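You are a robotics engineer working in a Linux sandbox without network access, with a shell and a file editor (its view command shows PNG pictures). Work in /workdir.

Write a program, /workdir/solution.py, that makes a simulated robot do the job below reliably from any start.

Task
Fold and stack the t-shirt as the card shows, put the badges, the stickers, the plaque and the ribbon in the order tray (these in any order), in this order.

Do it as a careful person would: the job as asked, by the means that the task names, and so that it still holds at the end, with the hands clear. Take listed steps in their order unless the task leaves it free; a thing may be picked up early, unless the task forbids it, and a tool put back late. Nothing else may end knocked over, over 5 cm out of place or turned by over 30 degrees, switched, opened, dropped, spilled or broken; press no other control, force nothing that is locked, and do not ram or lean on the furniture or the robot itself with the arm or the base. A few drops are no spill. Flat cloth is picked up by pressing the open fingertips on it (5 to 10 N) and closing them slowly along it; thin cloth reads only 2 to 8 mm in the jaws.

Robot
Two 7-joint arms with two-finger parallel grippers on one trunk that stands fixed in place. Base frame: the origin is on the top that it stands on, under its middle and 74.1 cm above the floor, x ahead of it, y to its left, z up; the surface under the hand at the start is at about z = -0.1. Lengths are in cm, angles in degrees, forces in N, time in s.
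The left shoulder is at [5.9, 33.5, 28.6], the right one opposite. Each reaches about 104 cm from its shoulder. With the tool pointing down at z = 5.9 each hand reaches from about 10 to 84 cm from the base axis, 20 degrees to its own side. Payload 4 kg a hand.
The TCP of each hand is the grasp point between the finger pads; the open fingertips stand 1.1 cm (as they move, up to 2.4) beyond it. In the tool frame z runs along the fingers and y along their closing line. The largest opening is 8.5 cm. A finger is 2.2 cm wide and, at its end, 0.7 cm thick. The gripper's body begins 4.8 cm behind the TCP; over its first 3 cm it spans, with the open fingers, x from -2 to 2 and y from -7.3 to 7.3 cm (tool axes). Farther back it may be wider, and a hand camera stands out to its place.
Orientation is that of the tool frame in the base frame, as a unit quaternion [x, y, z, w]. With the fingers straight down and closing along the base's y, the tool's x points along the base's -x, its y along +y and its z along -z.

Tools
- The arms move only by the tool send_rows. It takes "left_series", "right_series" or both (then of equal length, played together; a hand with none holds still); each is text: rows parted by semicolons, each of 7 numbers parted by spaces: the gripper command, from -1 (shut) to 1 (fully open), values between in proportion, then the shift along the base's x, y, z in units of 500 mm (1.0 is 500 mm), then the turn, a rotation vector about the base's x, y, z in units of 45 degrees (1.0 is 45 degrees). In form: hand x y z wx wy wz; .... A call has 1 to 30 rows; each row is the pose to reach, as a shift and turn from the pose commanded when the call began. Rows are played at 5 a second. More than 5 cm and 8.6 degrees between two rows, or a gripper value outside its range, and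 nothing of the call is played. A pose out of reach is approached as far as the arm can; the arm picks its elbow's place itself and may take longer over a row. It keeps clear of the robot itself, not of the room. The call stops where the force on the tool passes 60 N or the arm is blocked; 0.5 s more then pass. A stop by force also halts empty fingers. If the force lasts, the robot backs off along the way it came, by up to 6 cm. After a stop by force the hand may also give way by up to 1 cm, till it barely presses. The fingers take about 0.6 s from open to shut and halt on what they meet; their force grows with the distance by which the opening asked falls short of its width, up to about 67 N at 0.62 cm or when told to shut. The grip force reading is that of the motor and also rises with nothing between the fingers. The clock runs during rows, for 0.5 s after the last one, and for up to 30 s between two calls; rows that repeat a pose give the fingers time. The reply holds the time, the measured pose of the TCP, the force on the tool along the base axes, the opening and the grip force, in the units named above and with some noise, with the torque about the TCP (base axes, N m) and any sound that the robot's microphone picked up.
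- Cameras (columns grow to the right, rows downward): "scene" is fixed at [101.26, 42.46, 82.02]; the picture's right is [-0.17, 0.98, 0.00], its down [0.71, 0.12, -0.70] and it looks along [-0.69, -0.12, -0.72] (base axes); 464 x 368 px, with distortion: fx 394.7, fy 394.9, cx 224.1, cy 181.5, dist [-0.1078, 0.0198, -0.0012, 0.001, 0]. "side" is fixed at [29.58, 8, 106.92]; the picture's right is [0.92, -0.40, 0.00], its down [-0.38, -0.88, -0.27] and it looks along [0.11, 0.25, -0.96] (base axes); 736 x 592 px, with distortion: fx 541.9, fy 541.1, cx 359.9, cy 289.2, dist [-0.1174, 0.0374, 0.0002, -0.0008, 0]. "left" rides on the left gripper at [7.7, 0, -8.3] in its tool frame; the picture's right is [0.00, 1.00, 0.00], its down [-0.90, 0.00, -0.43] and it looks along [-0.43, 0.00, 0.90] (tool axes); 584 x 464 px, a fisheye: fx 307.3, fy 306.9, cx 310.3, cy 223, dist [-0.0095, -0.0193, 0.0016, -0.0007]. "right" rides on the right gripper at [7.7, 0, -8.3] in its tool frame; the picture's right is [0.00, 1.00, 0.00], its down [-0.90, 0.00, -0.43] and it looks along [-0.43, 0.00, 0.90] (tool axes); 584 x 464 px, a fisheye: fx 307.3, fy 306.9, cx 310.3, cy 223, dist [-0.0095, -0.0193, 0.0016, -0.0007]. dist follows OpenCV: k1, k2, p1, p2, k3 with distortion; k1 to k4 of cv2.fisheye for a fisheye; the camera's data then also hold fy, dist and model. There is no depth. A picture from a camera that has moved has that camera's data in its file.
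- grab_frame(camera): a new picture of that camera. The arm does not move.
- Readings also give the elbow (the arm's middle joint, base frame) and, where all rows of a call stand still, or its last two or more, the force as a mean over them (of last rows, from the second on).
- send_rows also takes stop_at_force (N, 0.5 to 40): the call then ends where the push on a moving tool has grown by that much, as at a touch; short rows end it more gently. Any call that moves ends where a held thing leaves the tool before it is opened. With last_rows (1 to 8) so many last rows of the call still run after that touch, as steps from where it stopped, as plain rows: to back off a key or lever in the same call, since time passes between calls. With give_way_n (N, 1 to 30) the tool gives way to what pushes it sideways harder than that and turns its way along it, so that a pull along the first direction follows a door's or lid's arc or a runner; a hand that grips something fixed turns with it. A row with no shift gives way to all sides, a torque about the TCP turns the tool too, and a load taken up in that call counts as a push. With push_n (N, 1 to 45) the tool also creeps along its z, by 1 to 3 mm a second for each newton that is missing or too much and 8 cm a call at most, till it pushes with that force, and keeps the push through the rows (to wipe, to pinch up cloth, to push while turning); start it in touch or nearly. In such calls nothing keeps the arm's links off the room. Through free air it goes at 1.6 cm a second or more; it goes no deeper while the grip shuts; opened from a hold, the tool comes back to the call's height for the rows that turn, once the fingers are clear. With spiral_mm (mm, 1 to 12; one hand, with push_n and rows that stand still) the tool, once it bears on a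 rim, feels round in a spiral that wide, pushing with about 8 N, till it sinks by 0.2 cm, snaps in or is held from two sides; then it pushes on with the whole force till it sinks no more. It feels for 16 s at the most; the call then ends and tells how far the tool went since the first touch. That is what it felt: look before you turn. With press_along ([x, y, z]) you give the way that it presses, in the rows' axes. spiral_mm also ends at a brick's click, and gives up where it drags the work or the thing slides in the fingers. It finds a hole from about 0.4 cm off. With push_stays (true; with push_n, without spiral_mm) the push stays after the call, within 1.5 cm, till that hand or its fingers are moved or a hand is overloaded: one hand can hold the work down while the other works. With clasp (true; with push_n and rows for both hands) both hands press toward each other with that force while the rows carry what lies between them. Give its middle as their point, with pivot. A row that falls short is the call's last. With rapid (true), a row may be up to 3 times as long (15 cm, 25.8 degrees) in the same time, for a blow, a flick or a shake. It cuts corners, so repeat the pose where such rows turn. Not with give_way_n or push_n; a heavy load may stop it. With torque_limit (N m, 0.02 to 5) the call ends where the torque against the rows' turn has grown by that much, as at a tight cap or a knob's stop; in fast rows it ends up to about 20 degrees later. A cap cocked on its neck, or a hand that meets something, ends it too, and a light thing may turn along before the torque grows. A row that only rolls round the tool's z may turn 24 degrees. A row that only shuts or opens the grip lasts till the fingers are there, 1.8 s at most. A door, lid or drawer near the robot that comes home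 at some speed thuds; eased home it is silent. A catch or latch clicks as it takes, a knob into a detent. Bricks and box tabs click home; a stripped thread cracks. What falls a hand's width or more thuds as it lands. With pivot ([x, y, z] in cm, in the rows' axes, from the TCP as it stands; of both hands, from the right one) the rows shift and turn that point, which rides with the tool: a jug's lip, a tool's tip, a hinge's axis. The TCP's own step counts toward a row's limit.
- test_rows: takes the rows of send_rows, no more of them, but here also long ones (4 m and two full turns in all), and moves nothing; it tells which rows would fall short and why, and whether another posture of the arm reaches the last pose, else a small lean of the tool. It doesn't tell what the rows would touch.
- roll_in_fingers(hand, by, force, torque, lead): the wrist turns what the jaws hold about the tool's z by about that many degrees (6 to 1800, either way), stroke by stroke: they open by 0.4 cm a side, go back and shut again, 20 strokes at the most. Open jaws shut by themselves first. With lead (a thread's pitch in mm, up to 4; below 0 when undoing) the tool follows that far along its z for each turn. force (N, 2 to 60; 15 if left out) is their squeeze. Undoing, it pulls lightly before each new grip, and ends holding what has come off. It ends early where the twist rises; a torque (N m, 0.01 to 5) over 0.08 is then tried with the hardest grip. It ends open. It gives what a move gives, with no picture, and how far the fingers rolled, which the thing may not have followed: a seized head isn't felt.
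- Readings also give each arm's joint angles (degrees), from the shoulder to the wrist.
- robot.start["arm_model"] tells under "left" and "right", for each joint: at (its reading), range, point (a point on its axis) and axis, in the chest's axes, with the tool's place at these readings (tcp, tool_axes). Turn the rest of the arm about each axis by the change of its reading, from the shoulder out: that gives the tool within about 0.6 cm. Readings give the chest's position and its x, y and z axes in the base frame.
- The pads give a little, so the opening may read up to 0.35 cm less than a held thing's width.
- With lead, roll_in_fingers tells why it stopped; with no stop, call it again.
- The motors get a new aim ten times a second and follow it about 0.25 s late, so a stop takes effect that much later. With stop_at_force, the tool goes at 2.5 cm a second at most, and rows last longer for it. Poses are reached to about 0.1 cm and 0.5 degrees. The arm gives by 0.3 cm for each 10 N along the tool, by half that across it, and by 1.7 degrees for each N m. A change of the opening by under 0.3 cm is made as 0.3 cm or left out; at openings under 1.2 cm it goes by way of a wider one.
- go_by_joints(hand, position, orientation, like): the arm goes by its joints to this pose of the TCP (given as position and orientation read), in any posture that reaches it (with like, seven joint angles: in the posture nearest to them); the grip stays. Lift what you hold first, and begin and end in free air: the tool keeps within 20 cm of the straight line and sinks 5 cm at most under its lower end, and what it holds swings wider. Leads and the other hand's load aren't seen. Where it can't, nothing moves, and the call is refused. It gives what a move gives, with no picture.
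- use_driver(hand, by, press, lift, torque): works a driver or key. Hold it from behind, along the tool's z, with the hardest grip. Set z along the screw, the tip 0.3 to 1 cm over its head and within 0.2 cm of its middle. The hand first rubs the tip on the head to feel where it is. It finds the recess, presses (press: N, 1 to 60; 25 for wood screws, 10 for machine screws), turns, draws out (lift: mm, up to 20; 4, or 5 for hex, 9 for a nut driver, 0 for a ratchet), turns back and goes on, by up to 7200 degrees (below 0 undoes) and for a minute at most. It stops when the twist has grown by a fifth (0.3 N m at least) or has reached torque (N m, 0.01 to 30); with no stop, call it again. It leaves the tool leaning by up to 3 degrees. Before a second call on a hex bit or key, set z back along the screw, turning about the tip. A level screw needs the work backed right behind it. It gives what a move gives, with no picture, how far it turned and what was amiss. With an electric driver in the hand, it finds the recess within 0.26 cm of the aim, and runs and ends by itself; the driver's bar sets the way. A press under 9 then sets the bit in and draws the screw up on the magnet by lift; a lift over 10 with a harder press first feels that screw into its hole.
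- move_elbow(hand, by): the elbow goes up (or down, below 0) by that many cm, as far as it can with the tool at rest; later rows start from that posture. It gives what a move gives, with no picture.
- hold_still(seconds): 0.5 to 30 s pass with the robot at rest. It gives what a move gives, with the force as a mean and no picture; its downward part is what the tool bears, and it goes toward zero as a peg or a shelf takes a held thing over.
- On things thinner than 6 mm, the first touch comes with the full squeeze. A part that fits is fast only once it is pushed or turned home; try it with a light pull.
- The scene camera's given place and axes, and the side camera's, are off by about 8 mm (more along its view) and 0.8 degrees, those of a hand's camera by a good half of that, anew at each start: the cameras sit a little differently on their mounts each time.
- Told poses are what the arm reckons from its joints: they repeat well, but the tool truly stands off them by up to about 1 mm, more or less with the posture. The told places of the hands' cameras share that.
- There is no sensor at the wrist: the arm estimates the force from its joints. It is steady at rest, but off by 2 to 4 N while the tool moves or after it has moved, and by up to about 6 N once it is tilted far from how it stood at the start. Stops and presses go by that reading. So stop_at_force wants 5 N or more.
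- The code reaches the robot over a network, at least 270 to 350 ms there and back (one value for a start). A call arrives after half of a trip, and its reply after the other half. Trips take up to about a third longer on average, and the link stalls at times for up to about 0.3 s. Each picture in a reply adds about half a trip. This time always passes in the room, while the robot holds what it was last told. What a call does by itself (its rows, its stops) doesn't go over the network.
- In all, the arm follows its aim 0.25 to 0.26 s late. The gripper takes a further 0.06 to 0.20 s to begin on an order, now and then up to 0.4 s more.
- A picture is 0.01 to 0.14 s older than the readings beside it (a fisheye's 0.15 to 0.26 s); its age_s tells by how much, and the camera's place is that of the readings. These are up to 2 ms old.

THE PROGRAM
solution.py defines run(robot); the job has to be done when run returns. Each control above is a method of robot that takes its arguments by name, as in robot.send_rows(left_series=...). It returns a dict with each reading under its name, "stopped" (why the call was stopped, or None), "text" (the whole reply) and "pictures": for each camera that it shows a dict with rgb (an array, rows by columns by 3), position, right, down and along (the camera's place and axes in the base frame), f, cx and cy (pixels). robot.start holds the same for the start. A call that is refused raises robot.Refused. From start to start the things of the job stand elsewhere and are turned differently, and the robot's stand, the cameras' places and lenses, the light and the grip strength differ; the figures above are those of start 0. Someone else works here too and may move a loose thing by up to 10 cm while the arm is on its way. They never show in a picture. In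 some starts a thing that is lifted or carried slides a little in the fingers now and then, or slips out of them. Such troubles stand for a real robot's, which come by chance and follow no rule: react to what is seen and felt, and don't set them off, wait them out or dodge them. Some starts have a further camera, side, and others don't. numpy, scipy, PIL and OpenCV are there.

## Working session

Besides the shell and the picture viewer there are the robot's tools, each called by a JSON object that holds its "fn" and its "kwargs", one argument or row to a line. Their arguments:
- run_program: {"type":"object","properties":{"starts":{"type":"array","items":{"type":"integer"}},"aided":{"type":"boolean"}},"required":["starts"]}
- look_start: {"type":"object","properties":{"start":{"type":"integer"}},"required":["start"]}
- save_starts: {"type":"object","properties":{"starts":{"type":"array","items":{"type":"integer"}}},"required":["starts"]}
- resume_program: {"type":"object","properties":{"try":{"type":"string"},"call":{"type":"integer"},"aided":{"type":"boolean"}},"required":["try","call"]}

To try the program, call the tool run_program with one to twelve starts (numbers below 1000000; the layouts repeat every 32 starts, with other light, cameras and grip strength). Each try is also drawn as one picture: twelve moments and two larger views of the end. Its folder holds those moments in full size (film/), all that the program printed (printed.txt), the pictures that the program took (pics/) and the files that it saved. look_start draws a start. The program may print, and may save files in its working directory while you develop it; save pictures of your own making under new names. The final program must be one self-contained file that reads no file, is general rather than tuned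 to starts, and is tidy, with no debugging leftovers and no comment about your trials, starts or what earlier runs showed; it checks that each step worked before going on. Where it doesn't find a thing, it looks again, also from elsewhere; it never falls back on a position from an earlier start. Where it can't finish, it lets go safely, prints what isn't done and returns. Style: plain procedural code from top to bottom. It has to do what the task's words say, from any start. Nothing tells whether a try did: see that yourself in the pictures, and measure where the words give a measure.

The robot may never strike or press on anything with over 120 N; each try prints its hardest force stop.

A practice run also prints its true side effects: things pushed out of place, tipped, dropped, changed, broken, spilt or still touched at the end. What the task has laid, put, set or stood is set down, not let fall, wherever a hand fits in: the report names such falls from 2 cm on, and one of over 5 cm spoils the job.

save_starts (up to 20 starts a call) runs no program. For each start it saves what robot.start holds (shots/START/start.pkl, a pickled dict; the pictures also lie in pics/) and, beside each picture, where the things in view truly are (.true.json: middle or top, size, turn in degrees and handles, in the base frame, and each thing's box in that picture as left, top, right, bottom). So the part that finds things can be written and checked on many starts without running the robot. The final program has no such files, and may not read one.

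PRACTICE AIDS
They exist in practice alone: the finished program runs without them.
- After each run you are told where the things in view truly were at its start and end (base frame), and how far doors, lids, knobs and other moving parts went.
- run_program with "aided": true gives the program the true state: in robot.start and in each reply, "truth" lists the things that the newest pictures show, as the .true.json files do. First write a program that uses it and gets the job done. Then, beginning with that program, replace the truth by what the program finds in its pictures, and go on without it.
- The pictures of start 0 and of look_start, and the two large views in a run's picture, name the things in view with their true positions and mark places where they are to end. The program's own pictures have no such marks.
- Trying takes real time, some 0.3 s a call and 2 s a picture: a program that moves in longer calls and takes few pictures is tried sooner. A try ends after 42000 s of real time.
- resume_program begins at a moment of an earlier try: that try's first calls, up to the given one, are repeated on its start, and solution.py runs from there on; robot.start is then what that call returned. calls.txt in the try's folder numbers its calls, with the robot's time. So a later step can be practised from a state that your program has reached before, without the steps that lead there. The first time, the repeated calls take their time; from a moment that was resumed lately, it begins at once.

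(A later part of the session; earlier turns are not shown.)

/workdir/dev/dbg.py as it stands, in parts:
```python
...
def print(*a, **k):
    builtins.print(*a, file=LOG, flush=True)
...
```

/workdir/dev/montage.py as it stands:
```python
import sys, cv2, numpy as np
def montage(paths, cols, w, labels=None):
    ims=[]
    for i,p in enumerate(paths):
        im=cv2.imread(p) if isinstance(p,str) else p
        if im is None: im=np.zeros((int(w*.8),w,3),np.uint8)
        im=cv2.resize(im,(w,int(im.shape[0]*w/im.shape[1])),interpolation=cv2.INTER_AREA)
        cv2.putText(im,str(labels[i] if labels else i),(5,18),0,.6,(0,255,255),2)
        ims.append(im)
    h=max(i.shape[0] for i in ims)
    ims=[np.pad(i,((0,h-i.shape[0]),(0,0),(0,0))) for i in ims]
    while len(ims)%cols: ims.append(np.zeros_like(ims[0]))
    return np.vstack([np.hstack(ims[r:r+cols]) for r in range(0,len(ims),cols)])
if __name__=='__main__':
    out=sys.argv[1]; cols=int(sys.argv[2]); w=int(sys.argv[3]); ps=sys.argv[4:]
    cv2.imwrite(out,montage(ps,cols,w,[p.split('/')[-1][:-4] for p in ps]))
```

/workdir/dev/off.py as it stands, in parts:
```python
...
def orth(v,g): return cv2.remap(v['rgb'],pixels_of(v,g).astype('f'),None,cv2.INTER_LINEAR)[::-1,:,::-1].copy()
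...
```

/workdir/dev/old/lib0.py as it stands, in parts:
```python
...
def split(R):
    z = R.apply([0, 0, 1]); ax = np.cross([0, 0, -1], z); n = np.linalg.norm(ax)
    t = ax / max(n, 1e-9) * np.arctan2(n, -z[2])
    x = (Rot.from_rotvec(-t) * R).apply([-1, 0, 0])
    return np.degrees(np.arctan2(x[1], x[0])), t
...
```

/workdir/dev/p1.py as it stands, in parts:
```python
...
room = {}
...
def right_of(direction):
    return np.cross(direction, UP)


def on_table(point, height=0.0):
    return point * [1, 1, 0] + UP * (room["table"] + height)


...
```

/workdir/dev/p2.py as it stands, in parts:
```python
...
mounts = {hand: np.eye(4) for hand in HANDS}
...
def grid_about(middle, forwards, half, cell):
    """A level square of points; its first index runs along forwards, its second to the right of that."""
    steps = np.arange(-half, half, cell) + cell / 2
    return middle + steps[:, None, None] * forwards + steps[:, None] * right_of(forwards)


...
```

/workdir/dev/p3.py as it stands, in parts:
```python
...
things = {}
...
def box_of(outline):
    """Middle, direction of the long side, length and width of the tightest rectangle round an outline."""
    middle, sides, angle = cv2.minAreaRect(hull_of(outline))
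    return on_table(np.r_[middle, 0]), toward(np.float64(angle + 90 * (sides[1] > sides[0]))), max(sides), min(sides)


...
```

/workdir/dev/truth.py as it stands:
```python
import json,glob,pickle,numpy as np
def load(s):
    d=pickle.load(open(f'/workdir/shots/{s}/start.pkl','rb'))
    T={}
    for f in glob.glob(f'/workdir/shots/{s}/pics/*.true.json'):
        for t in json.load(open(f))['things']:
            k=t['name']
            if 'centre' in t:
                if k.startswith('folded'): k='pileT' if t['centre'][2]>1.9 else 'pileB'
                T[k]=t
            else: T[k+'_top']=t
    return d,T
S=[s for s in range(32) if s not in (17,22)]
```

{"fn": "run_program", "kwargs": {
  "starts": [0,1,4,13,28,18,26,10,19,21,25,11],
  "aided": true
}}

```text
start 0: the program ran to its end; ended at 368 s after 151 calls; force stops 0; side effects: none; picture: runs/014_start0/film.png
truly, at the start (base frame, cm): green t-shirt middle [19.3, 19.2, 3.1], its own corners (two of the hem, then the upper outer ends) [[25.7, 14.5, 0.1], [19.6, 18.5, 0.1], [21.8, 30.0, 0.0], [18.6, 9.8, 0.0]], the middle of its top edge [14.3, 26.3, 0.4], 21% lying open; badges middle [38.5, 32.8, 1.2], turned 133.0 degrees; order tray top [33.2, 52.4, 0.4], turned 56.0 degrees; stickers middle [63.5, 36.4, 1.7], turned 133.0 degrees; plaque middle [49.9, 39.4, 0.9], turned 130.0 degrees; ribbon middle [60.0, 41.8, 1.2], turned -51.0 degrees; folded green t-shirt middle [57.1, 21.8, 2.9]; order tray middle [33.2, 52.4, 1.5], turned 56.0 degrees; folded green t-shirt middle [56.2, 21.8, 0.9]
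truly, at the end (base frame, cm): green t-shirt middle [19.4, -0.5, 1.2], its own corners (two of the hem, then the upper outer ends) [[10.3, -3.1, 1.1], [14.0, -8.3, 1.8], [21.2, -4.1, 1.4], [19.4, -1.8, 0.4]], the middle of its top edge [10.0, -7.9, 0.3], 30% lying open; badges middle [38.7, 33.0, 1.2], turned 133.0 degrees; order tray top [33.2, 52.4, 0.4], turned 56.0 degrees; stickers middle [63.5, 36.4, 1.7], turned 133.0 degrees; plaque middle [49.9, 39.4, 0.9], turned 130.0 degrees; ribbon middle [60.0, 41.8, 1.2], turned -51.0 degrees

start 1: the program ran to its end; ended at 287 s after 101 calls; force stops 0; side effects: tee is still touched; picture: runs/014_start1/film.png
truly, at the start (base frame, cm): green t-shirt middle [29.1, -14.9, 3.2], its own corners (two of the hem, then the upper outer ends) [[26.0, -22.2, 0.1], [28.5, -15.4, 0.1], [40.1, -14.8, 0.1], [19.8, -16.5, 0.1]], the middle of its top edge [34.8, -8.4, 0.5], 21% lying open; badges middle [42.7, -36.7, 1.5], turned 37.0 degrees; order tray top [61.4, -33.7, 0.4], turned -43.0 degrees; stickers middle [48.5, -40.5, 1.7], turned -39.0 degrees; plaque middle [52.6, -46.8, 1.1], turned 67.0 degrees; ribbon middle [59.6, -53.2, 1.3], turned -172.0 degrees; folded green t-shirt middle [33.5, -53.8, 3.0]; folded green t-shirt middle [33.3, -53.0, 1.0]; order tray middle [61.4, -33.7, 1.5], turned -43.0 degrees
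truly, at the end (base frame, cm): green t-shirt middle [27.5, -16.9, 0.7], its own corners (two of the hem, then the upper outer ends) [[10.8, -1.9, 1.7], [16.4, 2.1, 1.4], [34.0, -22.6, 1.2], [30.0, -27.5, 2.1]], the middle of its top edge [39.7, -32.1, 0.8], 55% lying open; badges middle [42.7, -36.7, 1.5], turned 37.0 degrees; order tray top [61.4, -33.7, 0.4], turned -43.0 degrees; stickers middle [48.5, -40.5, 1.7], turned -39.0 degrees; plaque middle [52.6, -46.8, 1.1], turned 67.0 degrees; ribbon middle [59.6, -53.2, 1.3], turned -172.0 degrees

start 4: the program ran to its end; ended at 178 s after 67 calls; force stops 0; side effects: tee is still touched; picture: runs/014_start4/film.png
truly, at the start (base frame, cm): green t-shirt middle [25.9, -9.2, 3.0], its own corners (two of the hem, then the upper outer ends) [[19.2, -13.4, 0.0], [25.2, -9.2, 0.0], [35.0, -15.5, -0.1], [17.4, -5.1, -0.1]], the middle of its top edge [34.4, -7.2, 0.3], 20% lying open; badges middle [39.7, -28.0, 1.2], turned 68.0 degrees; order tray top [55.4, -17.9, 0.2], turned -34.0 degrees; stickers middle [47.0, -34.1, 1.5], turned -37.0 degrees; plaque middle [56.1, -37.3, 0.8], turned -30.0 degrees; ribbon middle [53.3, -51.1, 1.1], turned 151.0 degrees; folded green t-shirt middle [36.1, -48.9, 2.8]; folded green t-shirt middle [35.9, -48.0, 0.8]; order tray middle [55.4, -17.9, 1.3], turned -34.0 degrees
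truly, at the end (base frame, cm): green t-shirt middle [13.7, -18.6, 0.6], its own corners (two of the hem, then the upper outer ends) [[5.0, 2.8, 0.5], [32.0, -7.3, 0.0], [28.6, -37.3, 1.0], [-4.7, -19.0, 2.0]], the middle of its top edge [16.7, -16.3, 0.4], 61% lying open; badges middle [39.7, -28.0, 1.2], turned 68.0 degrees; order tray top [55.4, -17.9, 0.2], turned -34.0 degrees; stickers middle [47.0, -34.1, 1.5], turned -37.0 degrees; plaque middle [56.1, -37.3, 0.8], turned -30.0 degrees; ribbon middle [53.3, -51.1, 1.1], turned 151.0 degrees; order tray middle [55.4, -17.9, 1.3], turned -34.0 degrees; folded green t-shirt middle [35.9, -48.0, 0.8]; folded green t-shirt middle [36.1, -48.9, 2.8]

start 13: the program ran to its end; ended at 98 s after 33 calls; force stops 0; side effects: tee is still touched; picture: runs/014_start13/film.png
truly, at the start (base frame, cm): green t-shirt middle [20.7, -1.1, 2.8], its own corners (two of the hem, then the upper outer ends) [[16.3, -7.7, -0.2], [20.0, -1.4, -0.2], [31.6, -3.1, -0.2], [11.3, -0.9, -0.2]], the middle of its top edge [27.6, 4.2, 0.2], 20% lying open; badges middle [38.2, -28.9, 1.1], turned 48.0 degrees; order tray top [59.6, -29.9, 0.1], turned -42.0 degrees; stickers middle [42.5, -36.8, 1.3], turned -50.0 degrees; plaque middle [49.9, -40.8, 0.7], turned 39.0 degrees; ribbon middle [54.2, -45.9, 1.1], turned 102.0 degrees; folded green t-shirt middle [29.9, -47.2, 2.7]; folded green t-shirt middle [29.8, -46.3, 0.7]; order tray middle [59.6, -29.9, 1.1], turned -42.0 degrees
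truly, at the end (base frame, cm): green t-shirt middle [20.7, -1.0, 2.8], its own corners (two of the hem, then the upper outer ends) [[16.3, -7.7, -0.2], [20.0, -1.4, -0.2], [31.6, -3.1, -0.2], [11.3, -0.9, -0.2]], the middle of its top edge [27.6, 4.3, 0.2], 20% lying open; badges middle [38.2, -28.9, 1.1], turned 48.0 degrees; order tray top [59.6, -29.9, 0.1], turned -42.0 degrees; stickers middle [42.5, -36.8, 1.3], turned -50.0 degrees; plaque middle [49.9, -40.8, 0.7], turned 39.0 degrees; ribbon middle [54.2, -45.9, 1.1], turned 102.0 degrees; order tray middle [59.6, -29.9, 1.1], turned -42.0 degrees; folded green t-shirt middle [29.8, -46.3, 0.7]; folded green t-shirt middle [29.9, -47.2, 2.7]

start 28: the program ran to its end; ended at 107 s after 33 calls; force stops 0; side effects: tee is still touched; picture: runs/014_start28/film.png
truly, at the start (base frame, cm): green t-shirt middle [15.8, -13.0, 2.3], its own corners (two of the hem, then the upper outer ends) [[9.0, -17.0, -0.7], [15.0, -13.0, -0.7], [24.7, -19.5, -0.8], [7.4, -8.6, -0.8]], the middle of its top edge [24.3, -11.2, -0.4], 21% lying open; badges middle [34.0, -32.7, 0.6], turned 49.0 degrees; order tray top [52.4, -27.7, -0.5], turned -25.0 degrees; stickers middle [39.3, -38.0, 0.7], turned -56.0 degrees; plaque middle [45.2, -45.8, 0.2], turned 42.0 degrees; ribbon middle [49.3, -50.1, 0.4], turned -44.0 degrees; folded green t-shirt middle [24.4, -50.1, 2.1]; folded green t-shirt middle [24.4, -49.3, 0.1]; order tray middle [52.4, -27.7, 0.5], turned -25.0 degrees
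truly, at the end (base frame, cm): green t-shirt middle [15.7, -12.9, 1.9], its own corners (two of the hem, then the upper outer ends) [[9.0, -17.0, -0.7], [15.1, -13.0, -0.7], [24.5, -19.4, -0.8], [7.4, -8.7, -0.8]], the middle of its top edge [24.3, -11.2, -0.4], 20% lying open; badges middle [34.0, -32.7, 0.6], turned 49.0 degrees; order tray top [52.4, -27.7, -0.5], turned -25.0 degrees; stickers middle [39.3, -38.0, 0.7], turned -56.0 degrees; plaque middle [45.2, -45.8, 0.2], turned 42.0 degrees; ribbon middle [49.3, -50.1, 0.4], turned -44.0 degrees; order tray middle [52.4, -27.7, 0.5], turned -25.0 degrees; folded green t-shirt middle [24.4, -49.3, 0.1]; folded green t-shirt middle [24.4, -50.1, 2.1]

start 18: the program ran to its end; ended at 289 s after 95 calls; force stops 0; side effects: tee is still touched; picture: runs/014_start18/film.png
truly, at the start (base frame, cm): green t-shirt middle [26.5, -27.5, 2.8], its own corners (two of the hem, then the upper outer ends) [[18.6, -28.1, -0.2], [25.8, -27.2, -0.2], [31.6, -37.3, -0.3], [20.9, -19.9, -0.3]], the middle of its top edge [34.9, -29.6, 0.2], 20% lying open; badges middle [28.6, -56.7, 1.0], turned -3.0 degrees; order tray top [43.7, -60.9, 0.0], turned -86.0 degrees; stickers middle [20.1, -53.4, 1.2], turned -105.0 degrees; plaque middle [27.0, -70.4, 0.7], turned -1.0 degrees; ribbon middle [28.1, -64.5, 0.9], turned -100.0 degrees; folded green t-shirt middle [2.7, -61.3, 2.6]; folded green t-shirt middle [3.3, -60.7, 0.6]; order tray middle [43.7, -60.9, 1.1], turned -86.0 degrees
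truly, at the end (base frame, cm): green t-shirt middle [34.5, 5.0, 0.8], its own corners (two of the hem, then the upper outer ends) [[40.7, 11.9, 0.3], [34.5, 11.0, 1.0], [31.8, 8.2, 0.6], [38.9, 4.7, 1.1]], the middle of its top edge [38.6, 16.3, -0.2], 28% lying open; badges middle [28.6, -56.7, 1.0], turned -3.0 degrees; order tray top [43.7, -60.9, 0.0], turned -86.0 degrees; stickers middle [20.1, -53.4, 1.2], turned -105.0 degrees; plaque middle [27.0, -70.4, 0.7], turned -1.0 degrees; ribbon middle [28.1, -64.5, 0.9], turned -100.0 degrees

start 26: the program ran to its end; ended at 354 s after 144 calls; force stops 0; side effects: tee is still touched; picture: runs/014_start26/film.png
truly, at the start (base frame, cm): green t-shirt middle [24.1, 11.9, 2.5], its own corners (two of the hem, then the upper outer ends) [[28.8, 5.5, -0.6], [24.1, 11.2, -0.6], [29.6, 21.5, -0.6], [20.6, 3.1, -0.6]], the middle of its top edge [21.4, 20.2, -0.2], 20% lying open; badges middle [39.6, 33.4, 0.8], turned 136.0 degrees; order tray top [33.4, 53.3, -0.3], turned 25.0 degrees; stickers middle [42.5, 39.6, 0.9], turned 59.0 degrees; plaque middle [50.0, 45.6, 0.3], turned 140.0 degrees; ribbon middle [54.1, 52.8, 0.6], turned 60.0 degrees; order tray middle [33.4, 53.3, 0.7], turned 25.0 degrees; folded green t-shirt middle [59.1, 30.0, 2.3]; folded green t-shirt middle [58.3, 29.9, 0.3]
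truly, at the end (base frame, cm): green t-shirt middle [20.1, 3.7, 0.5], its own corners (two of the hem, then the upper outer ends) [[9.9, -0.9, 0.1], [16.4, -4.9, 0.0], [17.8, 4.1, 0.6], [21.0, 1.7, -0.2]], the middle of its top edge [12.9, -5.4, -0.5], 29% lying open; badges middle [39.6, 33.4, 0.8], turned 136.0 degrees; order tray top [33.4, 53.3, -0.3], turned 25.0 degrees; stickers middle [42.5, 39.6, 0.9], turned 59.0 degrees; plaque middle [50.0, 45.6, 0.3], turned 140.0 degrees; ribbon middle [54.1, 52.8, 0.6], turned 60.0 degrees

start 10: the program ran to its end; ended at 331 s after 112 calls; force stops 0; side effects: tee is still touched; picture: runs/014_start10/film.png
truly, at the start (base frame, cm): green t-shirt middle [33.6, -21.6, 3.1], its own corners (two of the hem, then the upper outer ends) [[26.0, -24.1, 0.1], [32.8, -21.4, 0.1], [40.8, -29.9, 0.1], [26.3, -15.6, 0.1]], the middle of its top edge [42.3, -21.7, 0.5], 21% lying open; badges middle [47.3, -40.9, 1.3], turned 47.0 degrees; order tray top [62.3, -36.1, 0.3], turned -44.0 degrees; stickers middle [47.5, -49.6, 1.4], turned 131.0 degrees; plaque middle [59.5, -55.6, 1.0], turned -49.0 degrees; ribbon middle [49.9, -70.9, 1.3], turned -81.0 degrees; folded green t-shirt middle [36.8, -63.1, 2.9]; folded green t-shirt middle [36.8, -62.2, 0.9]; order tray middle [62.3, -36.1, 1.3], turned -44.0 degrees
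truly, at the end (base frame, cm): green t-shirt middle [38.3, -62.3, 4.5], its own corners (two of the hem, then the upper outer ends) [[34.2, -49.0, 0.1], [48.5, -66.4, 2.7], [49.6, -62.9, 3.1], [41.7, -54.6, 4.4]], the middle of its top edge [46.6, -54.4, 2.4], 39% lying open; badges middle [47.3, -40.9, 1.3], turned 47.0 degrees; order tray top [62.3, -36.1, 0.3], turned -44.0 degrees; stickers middle [47.5, -49.6, 1.4], turned 131.0 degrees; plaque middle [59.5, -55.6, 1.0], turned -49.0 degrees; ribbon middle [49.9, -70.9, 1.3], turned -81.0 degrees; folded green t-shirt middle [36.6, -63.2, 2.8]; folded green t-shirt middle [36.8, -62.2, 0.9]

start 19: the program ran to its end; ended at 226 s after 78 calls; force stops 0; side effects: none; picture: runs/014_start19/film.png
truly, at the start (base frame, cm): green t-shirt middle [38.0, -21.8, 2.4], its own corners (two of the hem, then the upper outer ends) [[32.9, -27.9, -0.6], [37.2, -22.0, -0.6], [48.6, -24.9, -0.7], [28.6, -20.5, -0.7]], the middle of its top edge [45.4, -17.2, -0.3], 21% lying open; badges middle [49.9, -41.2, 0.6], turned 39.0 degrees; order tray top [70.9, -35.2, -0.4], turned -75.0 degrees; stickers middle [54.5, -49.3, 0.8], turned -33.0 degrees; plaque middle [62.6, -54.4, 0.3], turned 25.0 degrees; ribbon middle [57.3, -71.5, 0.4], turned -105.0 degrees; folded green t-shirt middle [44.2, -62.7, 2.2]; folded green t-shirt middle [44.1, -61.8, 0.2]
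truly, at the end (base frame, cm): green t-shirt middle [28.7, -6.3, 0.0], its own corners (two of the hem, then the upper outer ends) [[46.9, -19.1, 1.1], [42.2, -24.0, 0.8], [23.2, 3.9, 1.2], [20.5, -0.9, 0.7]], the middle of its top edge [14.9, 7.8, -0.6], 54% lying open; badges middle [49.9, -41.2, 0.6], turned 39.0 degrees; order tray top [70.9, -35.2, -0.4], turned -75.0 degrees; stickers middle [54.5, -49.3, 0.8], turned -33.0 degrees; plaque middle [62.6, -54.4, 0.3], turned 25.0 degrees; ribbon middle [57.3, -71.5, 0.4], turned -105.0 degrees

start 21: the program ran to its end; ended at 471 s after 188 calls; force stops 0; side effects: none; picture: runs/014_start21/film.png
truly, at the start (base frame, cm): green t-shirt middle [32.7, -23.8, 3.1], its own corners (two of the hem, then the upper outer ends) [[30.9, -31.5, 0.1], [32.2, -24.3, 0.1], [43.6, -21.8, 0.0], [23.8, -26.9, 0.0]], the middle of its top edge [37.3, -16.4, 0.4], 20% lying open; badges middle [63.0, -64.4, 1.3], turned -144.0 degrees; order tray top [65.0, -24.8, 0.3], turned -24.0 degrees; stickers middle [51.4, -38.7, 1.6], turned -9.0 degrees; plaque middle [63.8, -48.7, 0.9], turned 40.0 degrees; ribbon middle [74.6, -46.7, 1.3], turned -157.0 degrees; folded green t-shirt middle [48.3, -58.9, 2.9]; folded green t-shirt middle [48.2, -58.1, 0.9]
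truly, at the end (base frame, cm): green t-shirt middle [51.6, -57.4, 5.2], its own corners (two of the hem, then the upper outer ends) [[49.3, -46.7, 5.6], [54.3, -53.3, 4.1], [59.5, -50.8, 0.0], [53.7, -58.6, 5.5]], the middle of its top edge [61.0, -54.5, 6.6], 29% lying open; badges middle [63.0, -64.4, 1.3], turned -144.0 degrees; order tray top [65.0, -24.8, 0.3], turned -24.0 degrees; stickers middle [51.4, -38.7, 1.6], turned -9.0 degrees; plaque middle [63.8, -48.7, 0.9], turned 40.0 degrees; ribbon middle [74.6, -46.7, 1.3], turned -157.0 degrees; folded green t-shirt middle [48.3, -59.0, 2.8]; folded green t-shirt middle [48.2, -58.1, 0.9]

start 25: the program ran to its end; ended at 182 s after 58 calls; force stops 0; side effects: none; picture: runs/014_start25/film.png
truly, at the start (base frame, cm): green t-shirt middle [30.9, -13.2, 2.7], its own corners (two of the hem, then the upper outer ends) [[23.2, -15.0, -0.4], [30.2, -13.0, -0.4], [37.4, -22.2, -0.4], [24.3, -6.6, -0.4]], the middle of its top edge [39.6, -14.1, 0.0], 21% lying open; badges middle [25.4, -42.5, 0.9], turned -7.0 degrees; order tray top [44.2, -52.2, -0.1], turned -115.0 degrees; stickers middle [25.2, -51.6, 1.2], turned -89.0 degrees; plaque middle [24.6, -58.0, 0.5], turned -2.0 degrees; ribbon middle [22.5, -67.1, 0.8], turned -120.0 degrees; folded green t-shirt middle [6.8, -52.7, 2.5]; folded green t-shirt middle [7.3, -52.1, 0.5]; order tray middle [44.2, -52.2, 1.1], turned -115.0 degrees
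truly, at the end (base frame, cm): green t-shirt middle [28.0, -7.7, 0.0], its own corners (two of the hem, then the upper outer ends) [[20.7, 16.7, 0.3], [49.4, 8.9, -0.3], [41.8, -21.2, -0.3], [8.7, -11.8, 0.3]], the middle of its top edge [22.0, -26.4, -0.3], 90% lying open; badges middle [25.4, -42.5, 0.9], turned -7.0 degrees; order tray top [44.2, -52.2, -0.1], turned -115.0 degrees; stickers middle [25.2, -51.6, 1.2], turned -89.0 degrees; plaque middle [24.6, -58.0, 0.5], turned -2.0 degrees; ribbon middle [22.5, -67.1, 0.8], turned -120.0 degrees

start 11: the program ran to its end; ended at 303 s after 93 calls; force stops 0; side effects: none; picture: runs/014_start11/film.png
truly, at the start (base frame, cm): green t-shirt middle [29.7, -10.0, 3.2], its own corners (two of the hem, then the upper outer ends) [[22.7, -13.8, 0.1], [28.9, -10.0, 0.1], [38.3, -16.9, 0.1], [21.5, -5.4, 0.1]], the middle of its top edge [38.2, -8.6, 0.5], 20% lying open; badges middle [31.2, -39.1, 1.4], turned 3.0 degrees; order tray top [49.3, -44.0, 0.4], turned -87.0 degrees; stickers middle [35.2, -47.8, 1.5], turned -79.0 degrees; plaque middle [33.4, -57.1, 1.0], turned -25.0 degrees; ribbon middle [23.8, -64.1, 1.3], turned -82.0 degrees; order tray middle [49.3, -44.0, 1.4], turned -87.0 degrees; folded green t-shirt middle [13.1, -50.8, 3.0]; folded green t-shirt middle [13.5, -50.1, 1.0]
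truly, at the end (base frame, cm): green t-shirt middle [21.2, 0.1, 1.2], its own corners (two of the hem, then the upper outer ends) [[12.3, 4.4, 0.7], [11.4, -2.9, 0.7], [20.7, -1.3, 1.0], [20.7, 2.4, 1.2]], the middle of its top edge [9.4, 0.5, 0.2], 31% lying open; badges middle [31.2, -39.1, 1.4], turned 3.0 degrees; order tray top [49.3, -44.0, 0.4], turned -87.0 degrees; stickers middle [35.2, -47.8, 1.5], turned -79.0 degrees; plaque middle [33.4, -57.1, 1.0], turned -25.0 degrees; ribbon middle [23.8, -64.1, 1.3], turned -82.0 degrees
```

```bash
cd /workdir/runs; for s in 0 1 4 13 28 18 26 10 19 21 25 11; do echo "== $s"; grep -v -E "truth|^touch|^\{|surveyed|^\(" 014_start$s/log.txt | tail -3 | cut -c1-210; done; cd ../dev; cat > km.py <<'E'
import sys,glob,cv2,numpy as np
from montage import montage
# km.py run width cols pattern starts...
r,w,cols,pat=sys.argv[1],int(sys.argv[2]),int(sys.argv[3]),sys.argv[4]; ims=[];L=[]
SS=sys.argv[5:] or sorted((d.split('start')[-1] for d in glob.glob(f'/workdir/runs/{r}_start*')),key=int)
for s in SS:
    fs=sorted(f for p in pat.split(',') for f in glob.glob(f'/workdir/runs/{r}_start{s}/k*{p}*.png'))
    if cols<0: fs=(fs+['x']*20)[:-cols]
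    for f in fs: ims.append(cv2.imread(f) if f!='x' else np.zeros((10,10,3),'uint8')); L.append(s+' '+f.split('/')[-1][1:-4])
cv2.imwrite('a.png',montage(ims,abs(cols),w,L))
E
python3 km.py 014 210 -6 '' 0 1 4 18 26 10 19 21 25 11
```

```text
== 0
packet [27.5  5.9 -0.1] -143.2932144543644 23.295296162943682 20.10476398491665
stroke cost 2.4 {'left': 1, 'right': 0} [ 4. 14.  9.  8.  7. 18. 17. 15. 16. 17. 18.] [ 3.  5.  2.  6.  7. 19. 17. 19. 25. 26. 20.]
[1280s t=368.0] TROUBLE stopped in row 4 (right hand): the arm was blocked (arm near the robot's body); the commanded pose is now the measured one l: [ 14.1 -12.2   6.1] Fz-0.1 w5.0 r: [ 6.5 -2.   6. ] Fz1.8 w5
== 1
stroke cost 0.4 {'left': 0, 'right': 1} [ 4.  1.  1.  5.  9.  6.  5. 13.] [2. 4. 3. 6. 4. 2. 3. 4.]
     go right 2 by 25 in 2.6 s, off 6.5
[1197s t=286.8] TROUBLE an arm fell short of its aim l: [ 8.3 -4.1  3.8] Fz0.2 w3.47 r: [18.5  5.2  1.3] Fz2.2 w3.53 
== 4
hem [array([ 6.1,  2.8, -0.1]), array([33. , -7.4, -0.1])] 28.837835187682344
stroke cost 9.6 {'left': 1, 'right': 0} [ 1.  5.  3. 27. 23.  7.  5.  8.  3.  4. 15.] [ 6. 18.  8.  4. 17. 22. 18.  6. 14. 15.  9.]
[1098s t=178.0] TROUBLE an arm fell short of its aim l: [31.4 -7.4  1.2] Fz2.2 w3.03 r: [7.7 1.6 4. ] Fz-1.4 w3.03 
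== 13
place 1.2 [ 38.2 -19.5  -0.3] 90.0 [3.3 0.1 0.7 0.5] 55
stroke cost 0.5 {'left': 0, 'right': 1} [ 1.  0.  4. 10.  5. 16. 11.  1.  2.  3.  1.] [ 1.  1.  1. 10.  4.  3.  2. 18. 14. 16.  8.]
[244s t=97.6] TROUBLE an arm fell short of its aim l: [11.1 -0.8  2.5] Fz1.3 w4.03 r: [30.9 -3.8  1. ] Fz0.4 w3.96 
== 28
place 4.3 [30.6  0.1 -0.9] 190.0 [3.1 0.4 1.9 2. ] 53
stroke cost 2.0 {'left': 0, 'right': 1} [ 1.  1.  1. 10.  3.  3.  4. 11.  4.  2.  3.] [ 5. 14.  5.  4.  5.  8.  5.  4. 17. 19. 12.]
[266s t=107.1] TROUBLE an arm fell short of its aim l: [ 6.7 -8.9 -0.5] Fz3.1 w4.0 r: [ 23.8 -19.7  -0.6] Fz5.2 w3.96 
== 18
packet [29.6 -4.5 -0.3] 63.774379818844864 23.20532811081216 19.683386195210485
stroke cost 7.9 {'left': 0, 'right': 1} [20. 16. 31. 21. 27. 46. 96. 36. 47. 42. 46.] [10.  5. 10. 29.  8. 29. 28. 26. 28. 31. 20.]
[1353s t=288.9] TROUBLE stopped in row 17 (right hand): the arm was blocked (hand on the other arm); the commanded pose is now the measured one l: [45.  11.7  1. ] Fz1.8 w0.0 r: [33.3 10.7  1. ] Fz0.0 w0.44 sto
== 26
packet [26.6 11.9 -0.7] -128.84033340060924 23.326490574055335 20.728125877738496
stroke cost 0.8 {'left': 1, 'right': 0} [ 4.  5.  6.  7.  3. 18. 17. 14. 17. 18. 19.] [ 3.  2.  2.  5.  8. 25. 22. 22. 27. 27. 23.]
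[1311s t=354.0] TROUBLE an arm fell short of its aim l: [18.4 -8.8  0.6] Fz-2.3 w6.0 r: [ 8.2 -0.6  1.9] Fz-0.3 w6.04 
== 10
[1266s t=316.8] pinched l: [32.8 -4.5  1.5] Fz1.4 w0.28 r: [ 23.8 -15.3   1.2] Fz0.7 w0.28 
[1382s t=329.3] carried l: [ 25.5 -63.    6. ] Fz2.6 w0.25 r: [ 34.2 -73.9   5.4] Fz-0.3 w0.28 
[1405s t=330.9] TROUBLE an arm fell short of its aim l: [ 24.3 -63.7   6.9] Fz0.5 w1.96 r: [ 32.7 -75.1   6.7] Fz0.7 w1.96 
== 19
[1038s t=225.1] side 2 views l: [23.5 24.3 22.6] Fz-0.1 w8.53 r: [ 24.  -12.1  37.2] Fz-1.2 w8.53 
stroke cost 0.4 {'left': 1, 'right': 0} [12.  1.  8. 10.  5.  2.  4.  4.] [3. 2. 1. 7. 5. 4. 3. 4.]
[1039s t=225.1] TROUBLE there is no free way for the arms l: [23.5 24.3 22.6] Fz-0.1 w8.53 r: [ 24.  -12.1  37.2] Fz-1.2 w8.53 
== 21
[1347s t=443.8] pinched l: [19.8 26.1 41.6] Fz0.2 w8.52 r: [31.2 -1.5  1.1] Fz-0.9 w0.28 
[1471s t=456.6] carried l: [19.8 26.1 41.6] Fz0.3 w8.52 r: [ 37.5 -61.3   5.2] Fz0.1 w0.24 
[1497s t=469.4] end 2 views l: [19.8 26.1 41.6] Fz0.4 w8.52 r: [ 48.  -58.9  26.9] Fz-0.1 w8.52 
== 25
axis [35.4 14.1 -0.5] -108.23379527422868 43.707440532190056
stroke cost 0.4 {'left': 0, 'right': 1} [ 2.  3.  3.  6.  9.  8.  6. 11.] [ 2.  3.  1.  3.  5.  5.  8. 11.]
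[858s t=181.7] TROUBLE there is no free way for the arms l: [28.5 -6.5 41.4] Fz-1.2 w8.53 r: [-10.5 -13.5  35.8] Fz0.2 w8.53 
== 11
packet [31.7 -0.1 -0.1] 178.61812188130153 23.261022587676134 20.77487432107005
stroke cost 0.6 {'right': 0} [ 2.  2.  4. 16.  9. 12. 15. 24. 27. 29. 20.]
[1233s t=302.4] TROUBLE an arm fell short of its aim l: [49.3 22.9 21.4] Fz-2.0 w8.5 r: [10.6  0.4  3. ] Fz-0.7 w4.03 
```

View /workdir/dev/a.png

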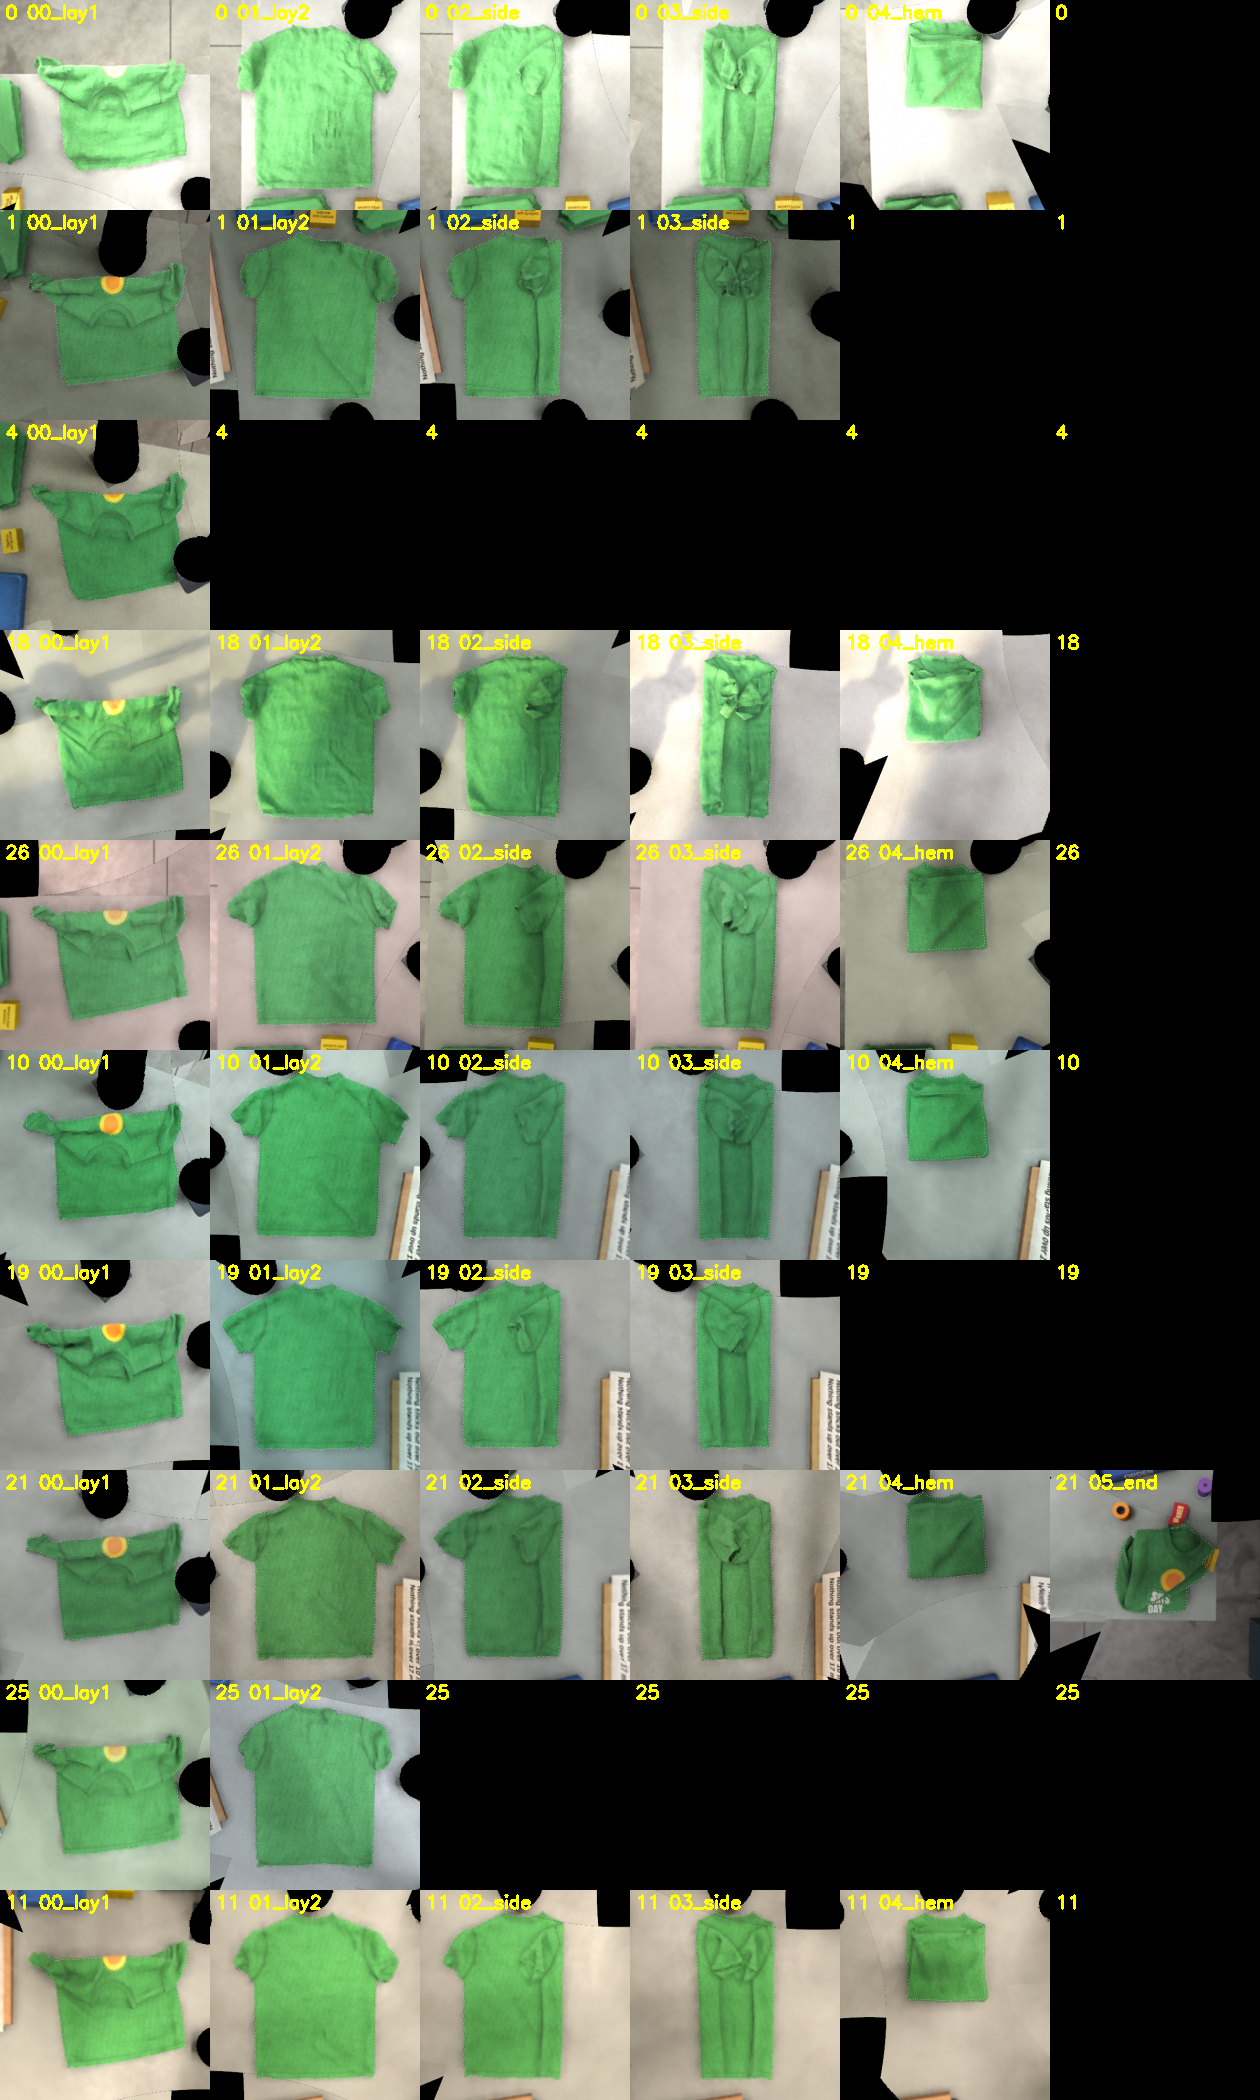

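```bash
cd /workdir/dev; for d in ../runs/014_start*; do mkdir -p ../data/$(basename $d); cp $d/kept.pkl $d/log.txt ../data/$(basename $d)/ 2>/dev/null; done; cat > kv.py <<'E'
exec(open('off.py').read())
def kept(r,s):
    import os
    f=f'/workdir/runs/{r}_start{s}/kept.pkl'
    return pickle.load(open(f if os.path.exists(f) else f.replace('runs','data'),'rb'))
def use(k): things.clear(); things.update(k['things']); room.update(k['room']); mounts.update(k['mounts'])
def pic(k,half=14,z=1,j=0,mid=None,n=420):
    use(k); m=box_of(things['pile' if k['tag']=='end' else 'shirt'])[0] if mid is None else mid
    g=grid_about(on_table(m,z),k['way'],half,2*half/n); im=orth(k['views'][j],g)
    G=im[...,1].astype('f'); c=np.median(G[n//3:2*n//3,n//3:2*n//3]); return np.clip((im*(130/c)-60)*1.8,0,255).astype('uint8')
E
cat > t20.py <<'E'
exec(open('kv.py').read()); ims=[];L=[]
for s in (0,18,26,10,21,11):
    K=kept('014',s)
    for i in (1,2,3):
        k=K[i]; o=k['things']['shirt']-K[2]['at']; v,u=o@K[2]['way'],o@right_of(K[2]['way'])
        print(s,i,[('%.1f %.1f'%(u[abs(v-l)<.4].min(),u[abs(v-l)<.4].max())) for l in (2,10,20,30,37)],'%.1f %.1f'%(v.min(),v.max()))
    ims.append(pic(K[4])); L.append(s)
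ims.append(pic(kept('014',21)[5],16,4.8)); L.append('21 end')
ims.append(cv2.imread(sorted(glob.glob('../runs/014_start10/film/*'))[-1])); L.append('10')
cv2.imwrite('a.png',montage(ims,4,420,L))
E
python3 t20.py; grep -h "^{" ../runs/014_start*/log.txt | cut -c1-220 | grep -o "'length.*'height" | tr -d "a-z'():" | cut -c1-60; cut -c1-200 ../runs/014_start21/log.txt
```

```text
0 1 ['-15.3 15.5', '-15.5 15.5', '-15.5 15.7', '-19.5 22.0', '-17.5 18.1'] -0.0 43.6
0 2 ['-15.5 8.8', '-15.8 9.0', '-15.5 9.9', '-19.7 10.1', '-17.8 10.2'] -0.2 43.6
0 3 ['-9.0 9.0', '-8.9 9.5', '-8.5 10.8', '-8.2 11.2', '-8.3 11.4'] -0.1 43.6
18 1 ['-14.4 15.4', '-15.6 15.7', '-15.9 16.0', '-19.2 20.5', '-18.7 18.7'] -0.1 43.9
18 2 ['-14.5 9.2', '-15.7 9.3', '-16.0 9.7', '-19.0 9.9', '-18.7 10.7'] -0.2 43.9
18 3 ['-8.7 9.0', '-9.4 9.2', '-9.0 9.5', '-8.5 9.7', '-8.3 10.6'] -0.3 43.9
26 1 ['-15.5 15.7', '-15.9 15.8', '-15.8 16.1', '-22.5 22.0', '-18.5 18.5'] -0.2 43.9
26 2 ['-16.3 9.3', '-16.3 9.8', '-16.0 10.4', '-22.4 10.4', '-18.8 10.6'] -0.3 44.1
26 3 ['-9.2 9.6', '-9.5 10.2', '-9.2 10.8', '-9.1 11.0', '-9.0 11.2'] -0.7 43.9
10 1 ['-16.1 15.5', '-16.1 16.2', '-16.0 16.3', '-22.7 22.2', '-20.1 19.9'] 0.1 44.7
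10 2 ['-16.3 8.5', '-16.3 9.5', '-16.0 10.0', '-22.9 10.2', '-19.6 10.4'] -0.5 44.4
10 3 ['-9.7 9.0', '-9.8 9.7', '-9.9 10.0', '-10.1 10.0', '-10.0 10.2'] -0.8 44.3
21 1 ['-15.3 15.3', '-15.8 16.0', '-15.9 16.0', '-23.8 22.1', '-19.0 18.6'] -0.1 43.8
21 2 ['-15.7 9.2', '-16.0 9.7', '-16.0 9.6', '-23.6 9.4', '-19.5 9.8'] -0.0 44.0
21 3 ['-8.8 10.1', '-9.2 10.3', '-9.5 9.9', '-9.9 9.5', '-9.8 9.6'] -0.7 43.8
11 1 ['-15.7 15.9', '-16.0 16.0', '-16.0 16.0', '-21.1 21.9', '-18.9 18.7'] 0.0 44.1
11 2 ['-16.1 9.5', '-16.2 10.0', '-16.2 10.0', '-21.8 10.0', '-19.1 10.2'] -0.5 44.1
11 3 ['-9.1 10.0', '-9.4 10.3', '-9.7 10.3', '-10.0 10.2', '-10.4 10.4'] -0.4 44.1
 .6421.42533546995219,  .6418.031222920256802, 
 .6421.356544191600207,  .6418.230512688744646, 
 .6421.733120753842528,  .6418.35659074718847, 
 .6421.569611653842912,  .6418.349810588838785, 
 .6421.557824877371004,  .6418.220191371385845, 
 .6421.749999999999794,  .6418.14999999999982, 
 .6421.717745734084932,  .6418.361133445737366, 
 .6421.293462647619585,  .6418.18845807991839, 
 .6421.529716634721026,  .6418.302469780972267, 
 .6421.60664997170143,  .6418.284689267703122, 
 .6421.672332194109337,  .6418.318281179937138, 
 .6421.510000705924874,  .6418.239999583388162, 
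('corner1', 3.2, 4.5, 30, 2, 1.6)
[37s t=28.9] surveyed l: [ 30.  -10.2  36. ] Fz-0.5 w8.52 r: [ 30.  -48.1  36. ] Fz0.2 w8.52 
touch left [32.183389823736356, -0.8766053816048922, -0.0999952053412505] [0.001412426556815708, 0.001414424331294938] 0.0 stopped in row 17 (left hand): the force on the tool changed by as much as wa
{'fold': array([ 41.5, -67.3,  -0.1]), 'forwards': array([0.6, 0.8, 0. ]), 'length': np.float64(21.293462647619585), 'width': np.float64(18.18845807991839), 'height': 3.7, 'logo': array([ 47. , -60.1,
place 4.1 [ 44.3 -21.5  -0.1] 90.0 [8.4 1.8 0.6 0.4 0.7 0.2 0.5] 96
place 0.7 [32.4  0.9 -0.1] 180.0 [1.8 0.  0.4 0.3] 86
stroke cost 0.3 {'left': 0, 'right': 1} [ 3.  0.  6. 21.  3.  4.  4.  7.  4.  2.  3.] [ 3.  0.  2. 18.  8.  6.  5.  3. 13. 15.  8.]
[355s t=103.0] pinched l: [ 25.6 -26.6   1.1] Fz-1.7 w0.48 r: [ 41.3 -22.8   1.1] Fz-0.8 w0.24 
[587s t=112.2] carried l: [ -0.9 -12.5   0.8] Fz1.3 w0.44 r: [ 27.6 -34.6   0.9] Fz-0.4 w0.24 
[670s t=156.1] lay1 4 views l: [19.9 26.1 41.6] Fz-1.3 w8.52 r: [ 19.6 -14.2  37.9] Fz-1.2 w8.48 
    truth {'centre': [15.8, -16.1, 1.0], 'corners': [[-5.2, -14.8, 0.1], [29.1, -36.1, 2.1], [37.8, -9.1, 0.8], [11.5, 5.8, 0.8]], 'top_z': 4.4, 'own_corners': [[11.5, 5.8, 0.8], [37.8, -9.1, 0.8], [2
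hem [array([11.5,  5.4, -0.1]), array([37.5, -9.7, -0.1])] 30.1009343708793
stroke cost 0.4 {'left': 0, 'right': 1} [ 1.  1.  4. 18.  3.  3.  4.  8.  6.  7.  1.] [ 2.  1.  7.  9.  4. 11.  8.  8. 12. 15.  9.]
[709s t=175.0] pinched l: [11.8  2.9  1.1] Fz-1.3 w0.24 r: [ 35.2 -10.7   1.1] Fz0.4 w0.24 
[838s t=186.0] carried l: [ 51.  -10.2   0.7] Fz-1.1 w0.2 r: [ 35.  -30.9   0.9] Fz-1.3 w0.24 
[890s t=228.5] lay2 4 views l: [27.2 -8.5 41.9] Fz0.0 w8.48 r: [ 34.6 -46.8  22.8] Fz0.2 w8.52 
    truth {'centre': [26.8, -7.6, 0.4], 'corners': [[34.5, -33.0, 1.0], [53.2, -9.3, 0.9], [33.4, 16.3, 0.6], [4.8, -16.6, 0.9]], 'top_z': 2.9, 'own_corners': [[53.2, -9.3, 0.9], [35.4, -32.6, 0.9], [
axis [ 44.6 -21.8  -0.1] 141.71871899297656 43.91280983106155
stroke cost 0.3 {'left': 0, 'right': 1} [1. 1. 1. 1. 1. 1. 2. 2.] [1. 0. 0. 0. 0. 1. 2. 1.]
[923s t=245.5] pinched l: [32.  14.7  1.1] Fz-1.3 w0.2 r: [ 50.7 -10.1   1. ] Fz-0.7 w0.2 
[961s t=248.7] carried l: [18.2 -2.8  0.7] Fz0.8 w0.2 r: [ 45.7 -16.5   0.6] Fz1.4 w0.2 
     go right 2 by 42 in 3.1 s, off 7.4
[1016s t=291.7] side 4 views l: [19.8 26.1 41.7] Fz-1.3 w8.48 r: [ 23.  -13.9  37.9] Fz-0.1 w8.52 
    truth {'centre': [25.2, -9.7, 0.6], 'corners': [[4.9, -18.9, 1.2], [34.3, -33.1, 0.9], [50.0, -14.3, 0.2], [18.6, 10.9, 1.3]], 'top_z': 2.9, 'own_corners': [[46.3, -17.9, 1.1], [35.2, -32.8, 0.9],
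stroke cost 0.2 {'left': 0, 'right': 1} [1. 1. 1. 1. 0. 2. 2. 1.] [1. 2. 1. 0. 0. 1. 3. 2.]
[1064s t=313.0] pinched l: [  6.5 -19.1   1. ] Fz-0.4 w0.2 r: [ 34.8 -31.    1.1] Fz-1.1 w0.2 
[1108s t=316.3] carried l: [21.2 -0.6  0.7] Fz0.4 w0.2 r: [ 40.2 -24.1   0.7] Fz1.4 w0.2 
[1167s t=360.9] side 4 views l: [27.8 -8.2 37.9] Fz-0.2 w8.52 r: [ 49.3 -42.9  21.5] Fz-0.6 w8.52 
    truth {'centre': [26.9, -7.8, 0.7], 'corners': [[7.2, -4.1, 1.0], [39.5, -28.8, 0.6], [50.2, -13.9, 0.2], [18.3, 10.7, 1.3]], 'top_z': 4.2, 'own_corners': [[46.7, -17.6, 1.1], [42.6, -23.7, 1.4], 
stroke cost 0.5 {'left': 1, 'right': 0} [10.  2.  9. 12.  5.  3.  4.  4.] [5. 2. 3. 9. 6. 3. 4. 3.]
[1203s t=378.9] pinched l: [ 39.1 -25.9   1.2] Fz0.3 w0.24 r: [ 47.3 -14.5   1.1] Fz-1.5 w0.28 
[1259s t=383.5] carried l: [10.5 -4.1  1.3] Fz3.1 w0.24 r: [18.9  7.1  1.3] Fz2.1 w0.28 
[1320s t=433.2] hem 4 views l: [19.8 26.1 41.6] Fz0.1 w8.52 r: [19.6 -1.8 24.9] Fz-0.4 w8.48 
    truth {'centre': [20.5, -2.6, 1.2], 'corners': [[7.3, -5.6, 0.8], [23.3, -16.1, 1.8], [33.8, 0.6, 1.5], [17.4, 11.2, 2.2]], 'top_z': 3.6, 'own_corners': [[15.2, 7.6, 0.9], [10.8, -0.1, 0.4], [20.3
packet [29.5 -8.4 -0.1] 146.40097579182375 23.515974451477692 20.596127477074887
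stroke cost 0.7 {'right': 0} [ 2.  0.  4.  9.  5. 19. 15. 11.  8.  8. 11.]
[1347s t=443.8] pinched l: [19.8 26.1 41.6] Fz0.2 w8.52 r: [31.2 -1.5  1.1] Fz-0.9 w0.28 
[1471s t=456.6] carried l: [19.8 26.1 41.6] Fz0.3 w8.52 r: [ 37.5 -61.3   5.2] Fz0.1 w0.24 
[1497s t=469.4] end 2 views l: [19.8 26.1 41.6] Fz0.4 w8.52 r: [ 48.  -58.9  26.9] Fz-0.1 w8.52 
    truth {'centre': [51.6, -57.4, 5.2], 'corners': [[37.2, -61.3, 5.7], [60.5, -66.5, 4.0], [63.4, -53.1, 2.9], [43.6, -49.4, 4.2]], 'top_z': 8.5, 'own_corners': [[49.3, -46.7, 5.6], [54.3, -53.3, 4.
```

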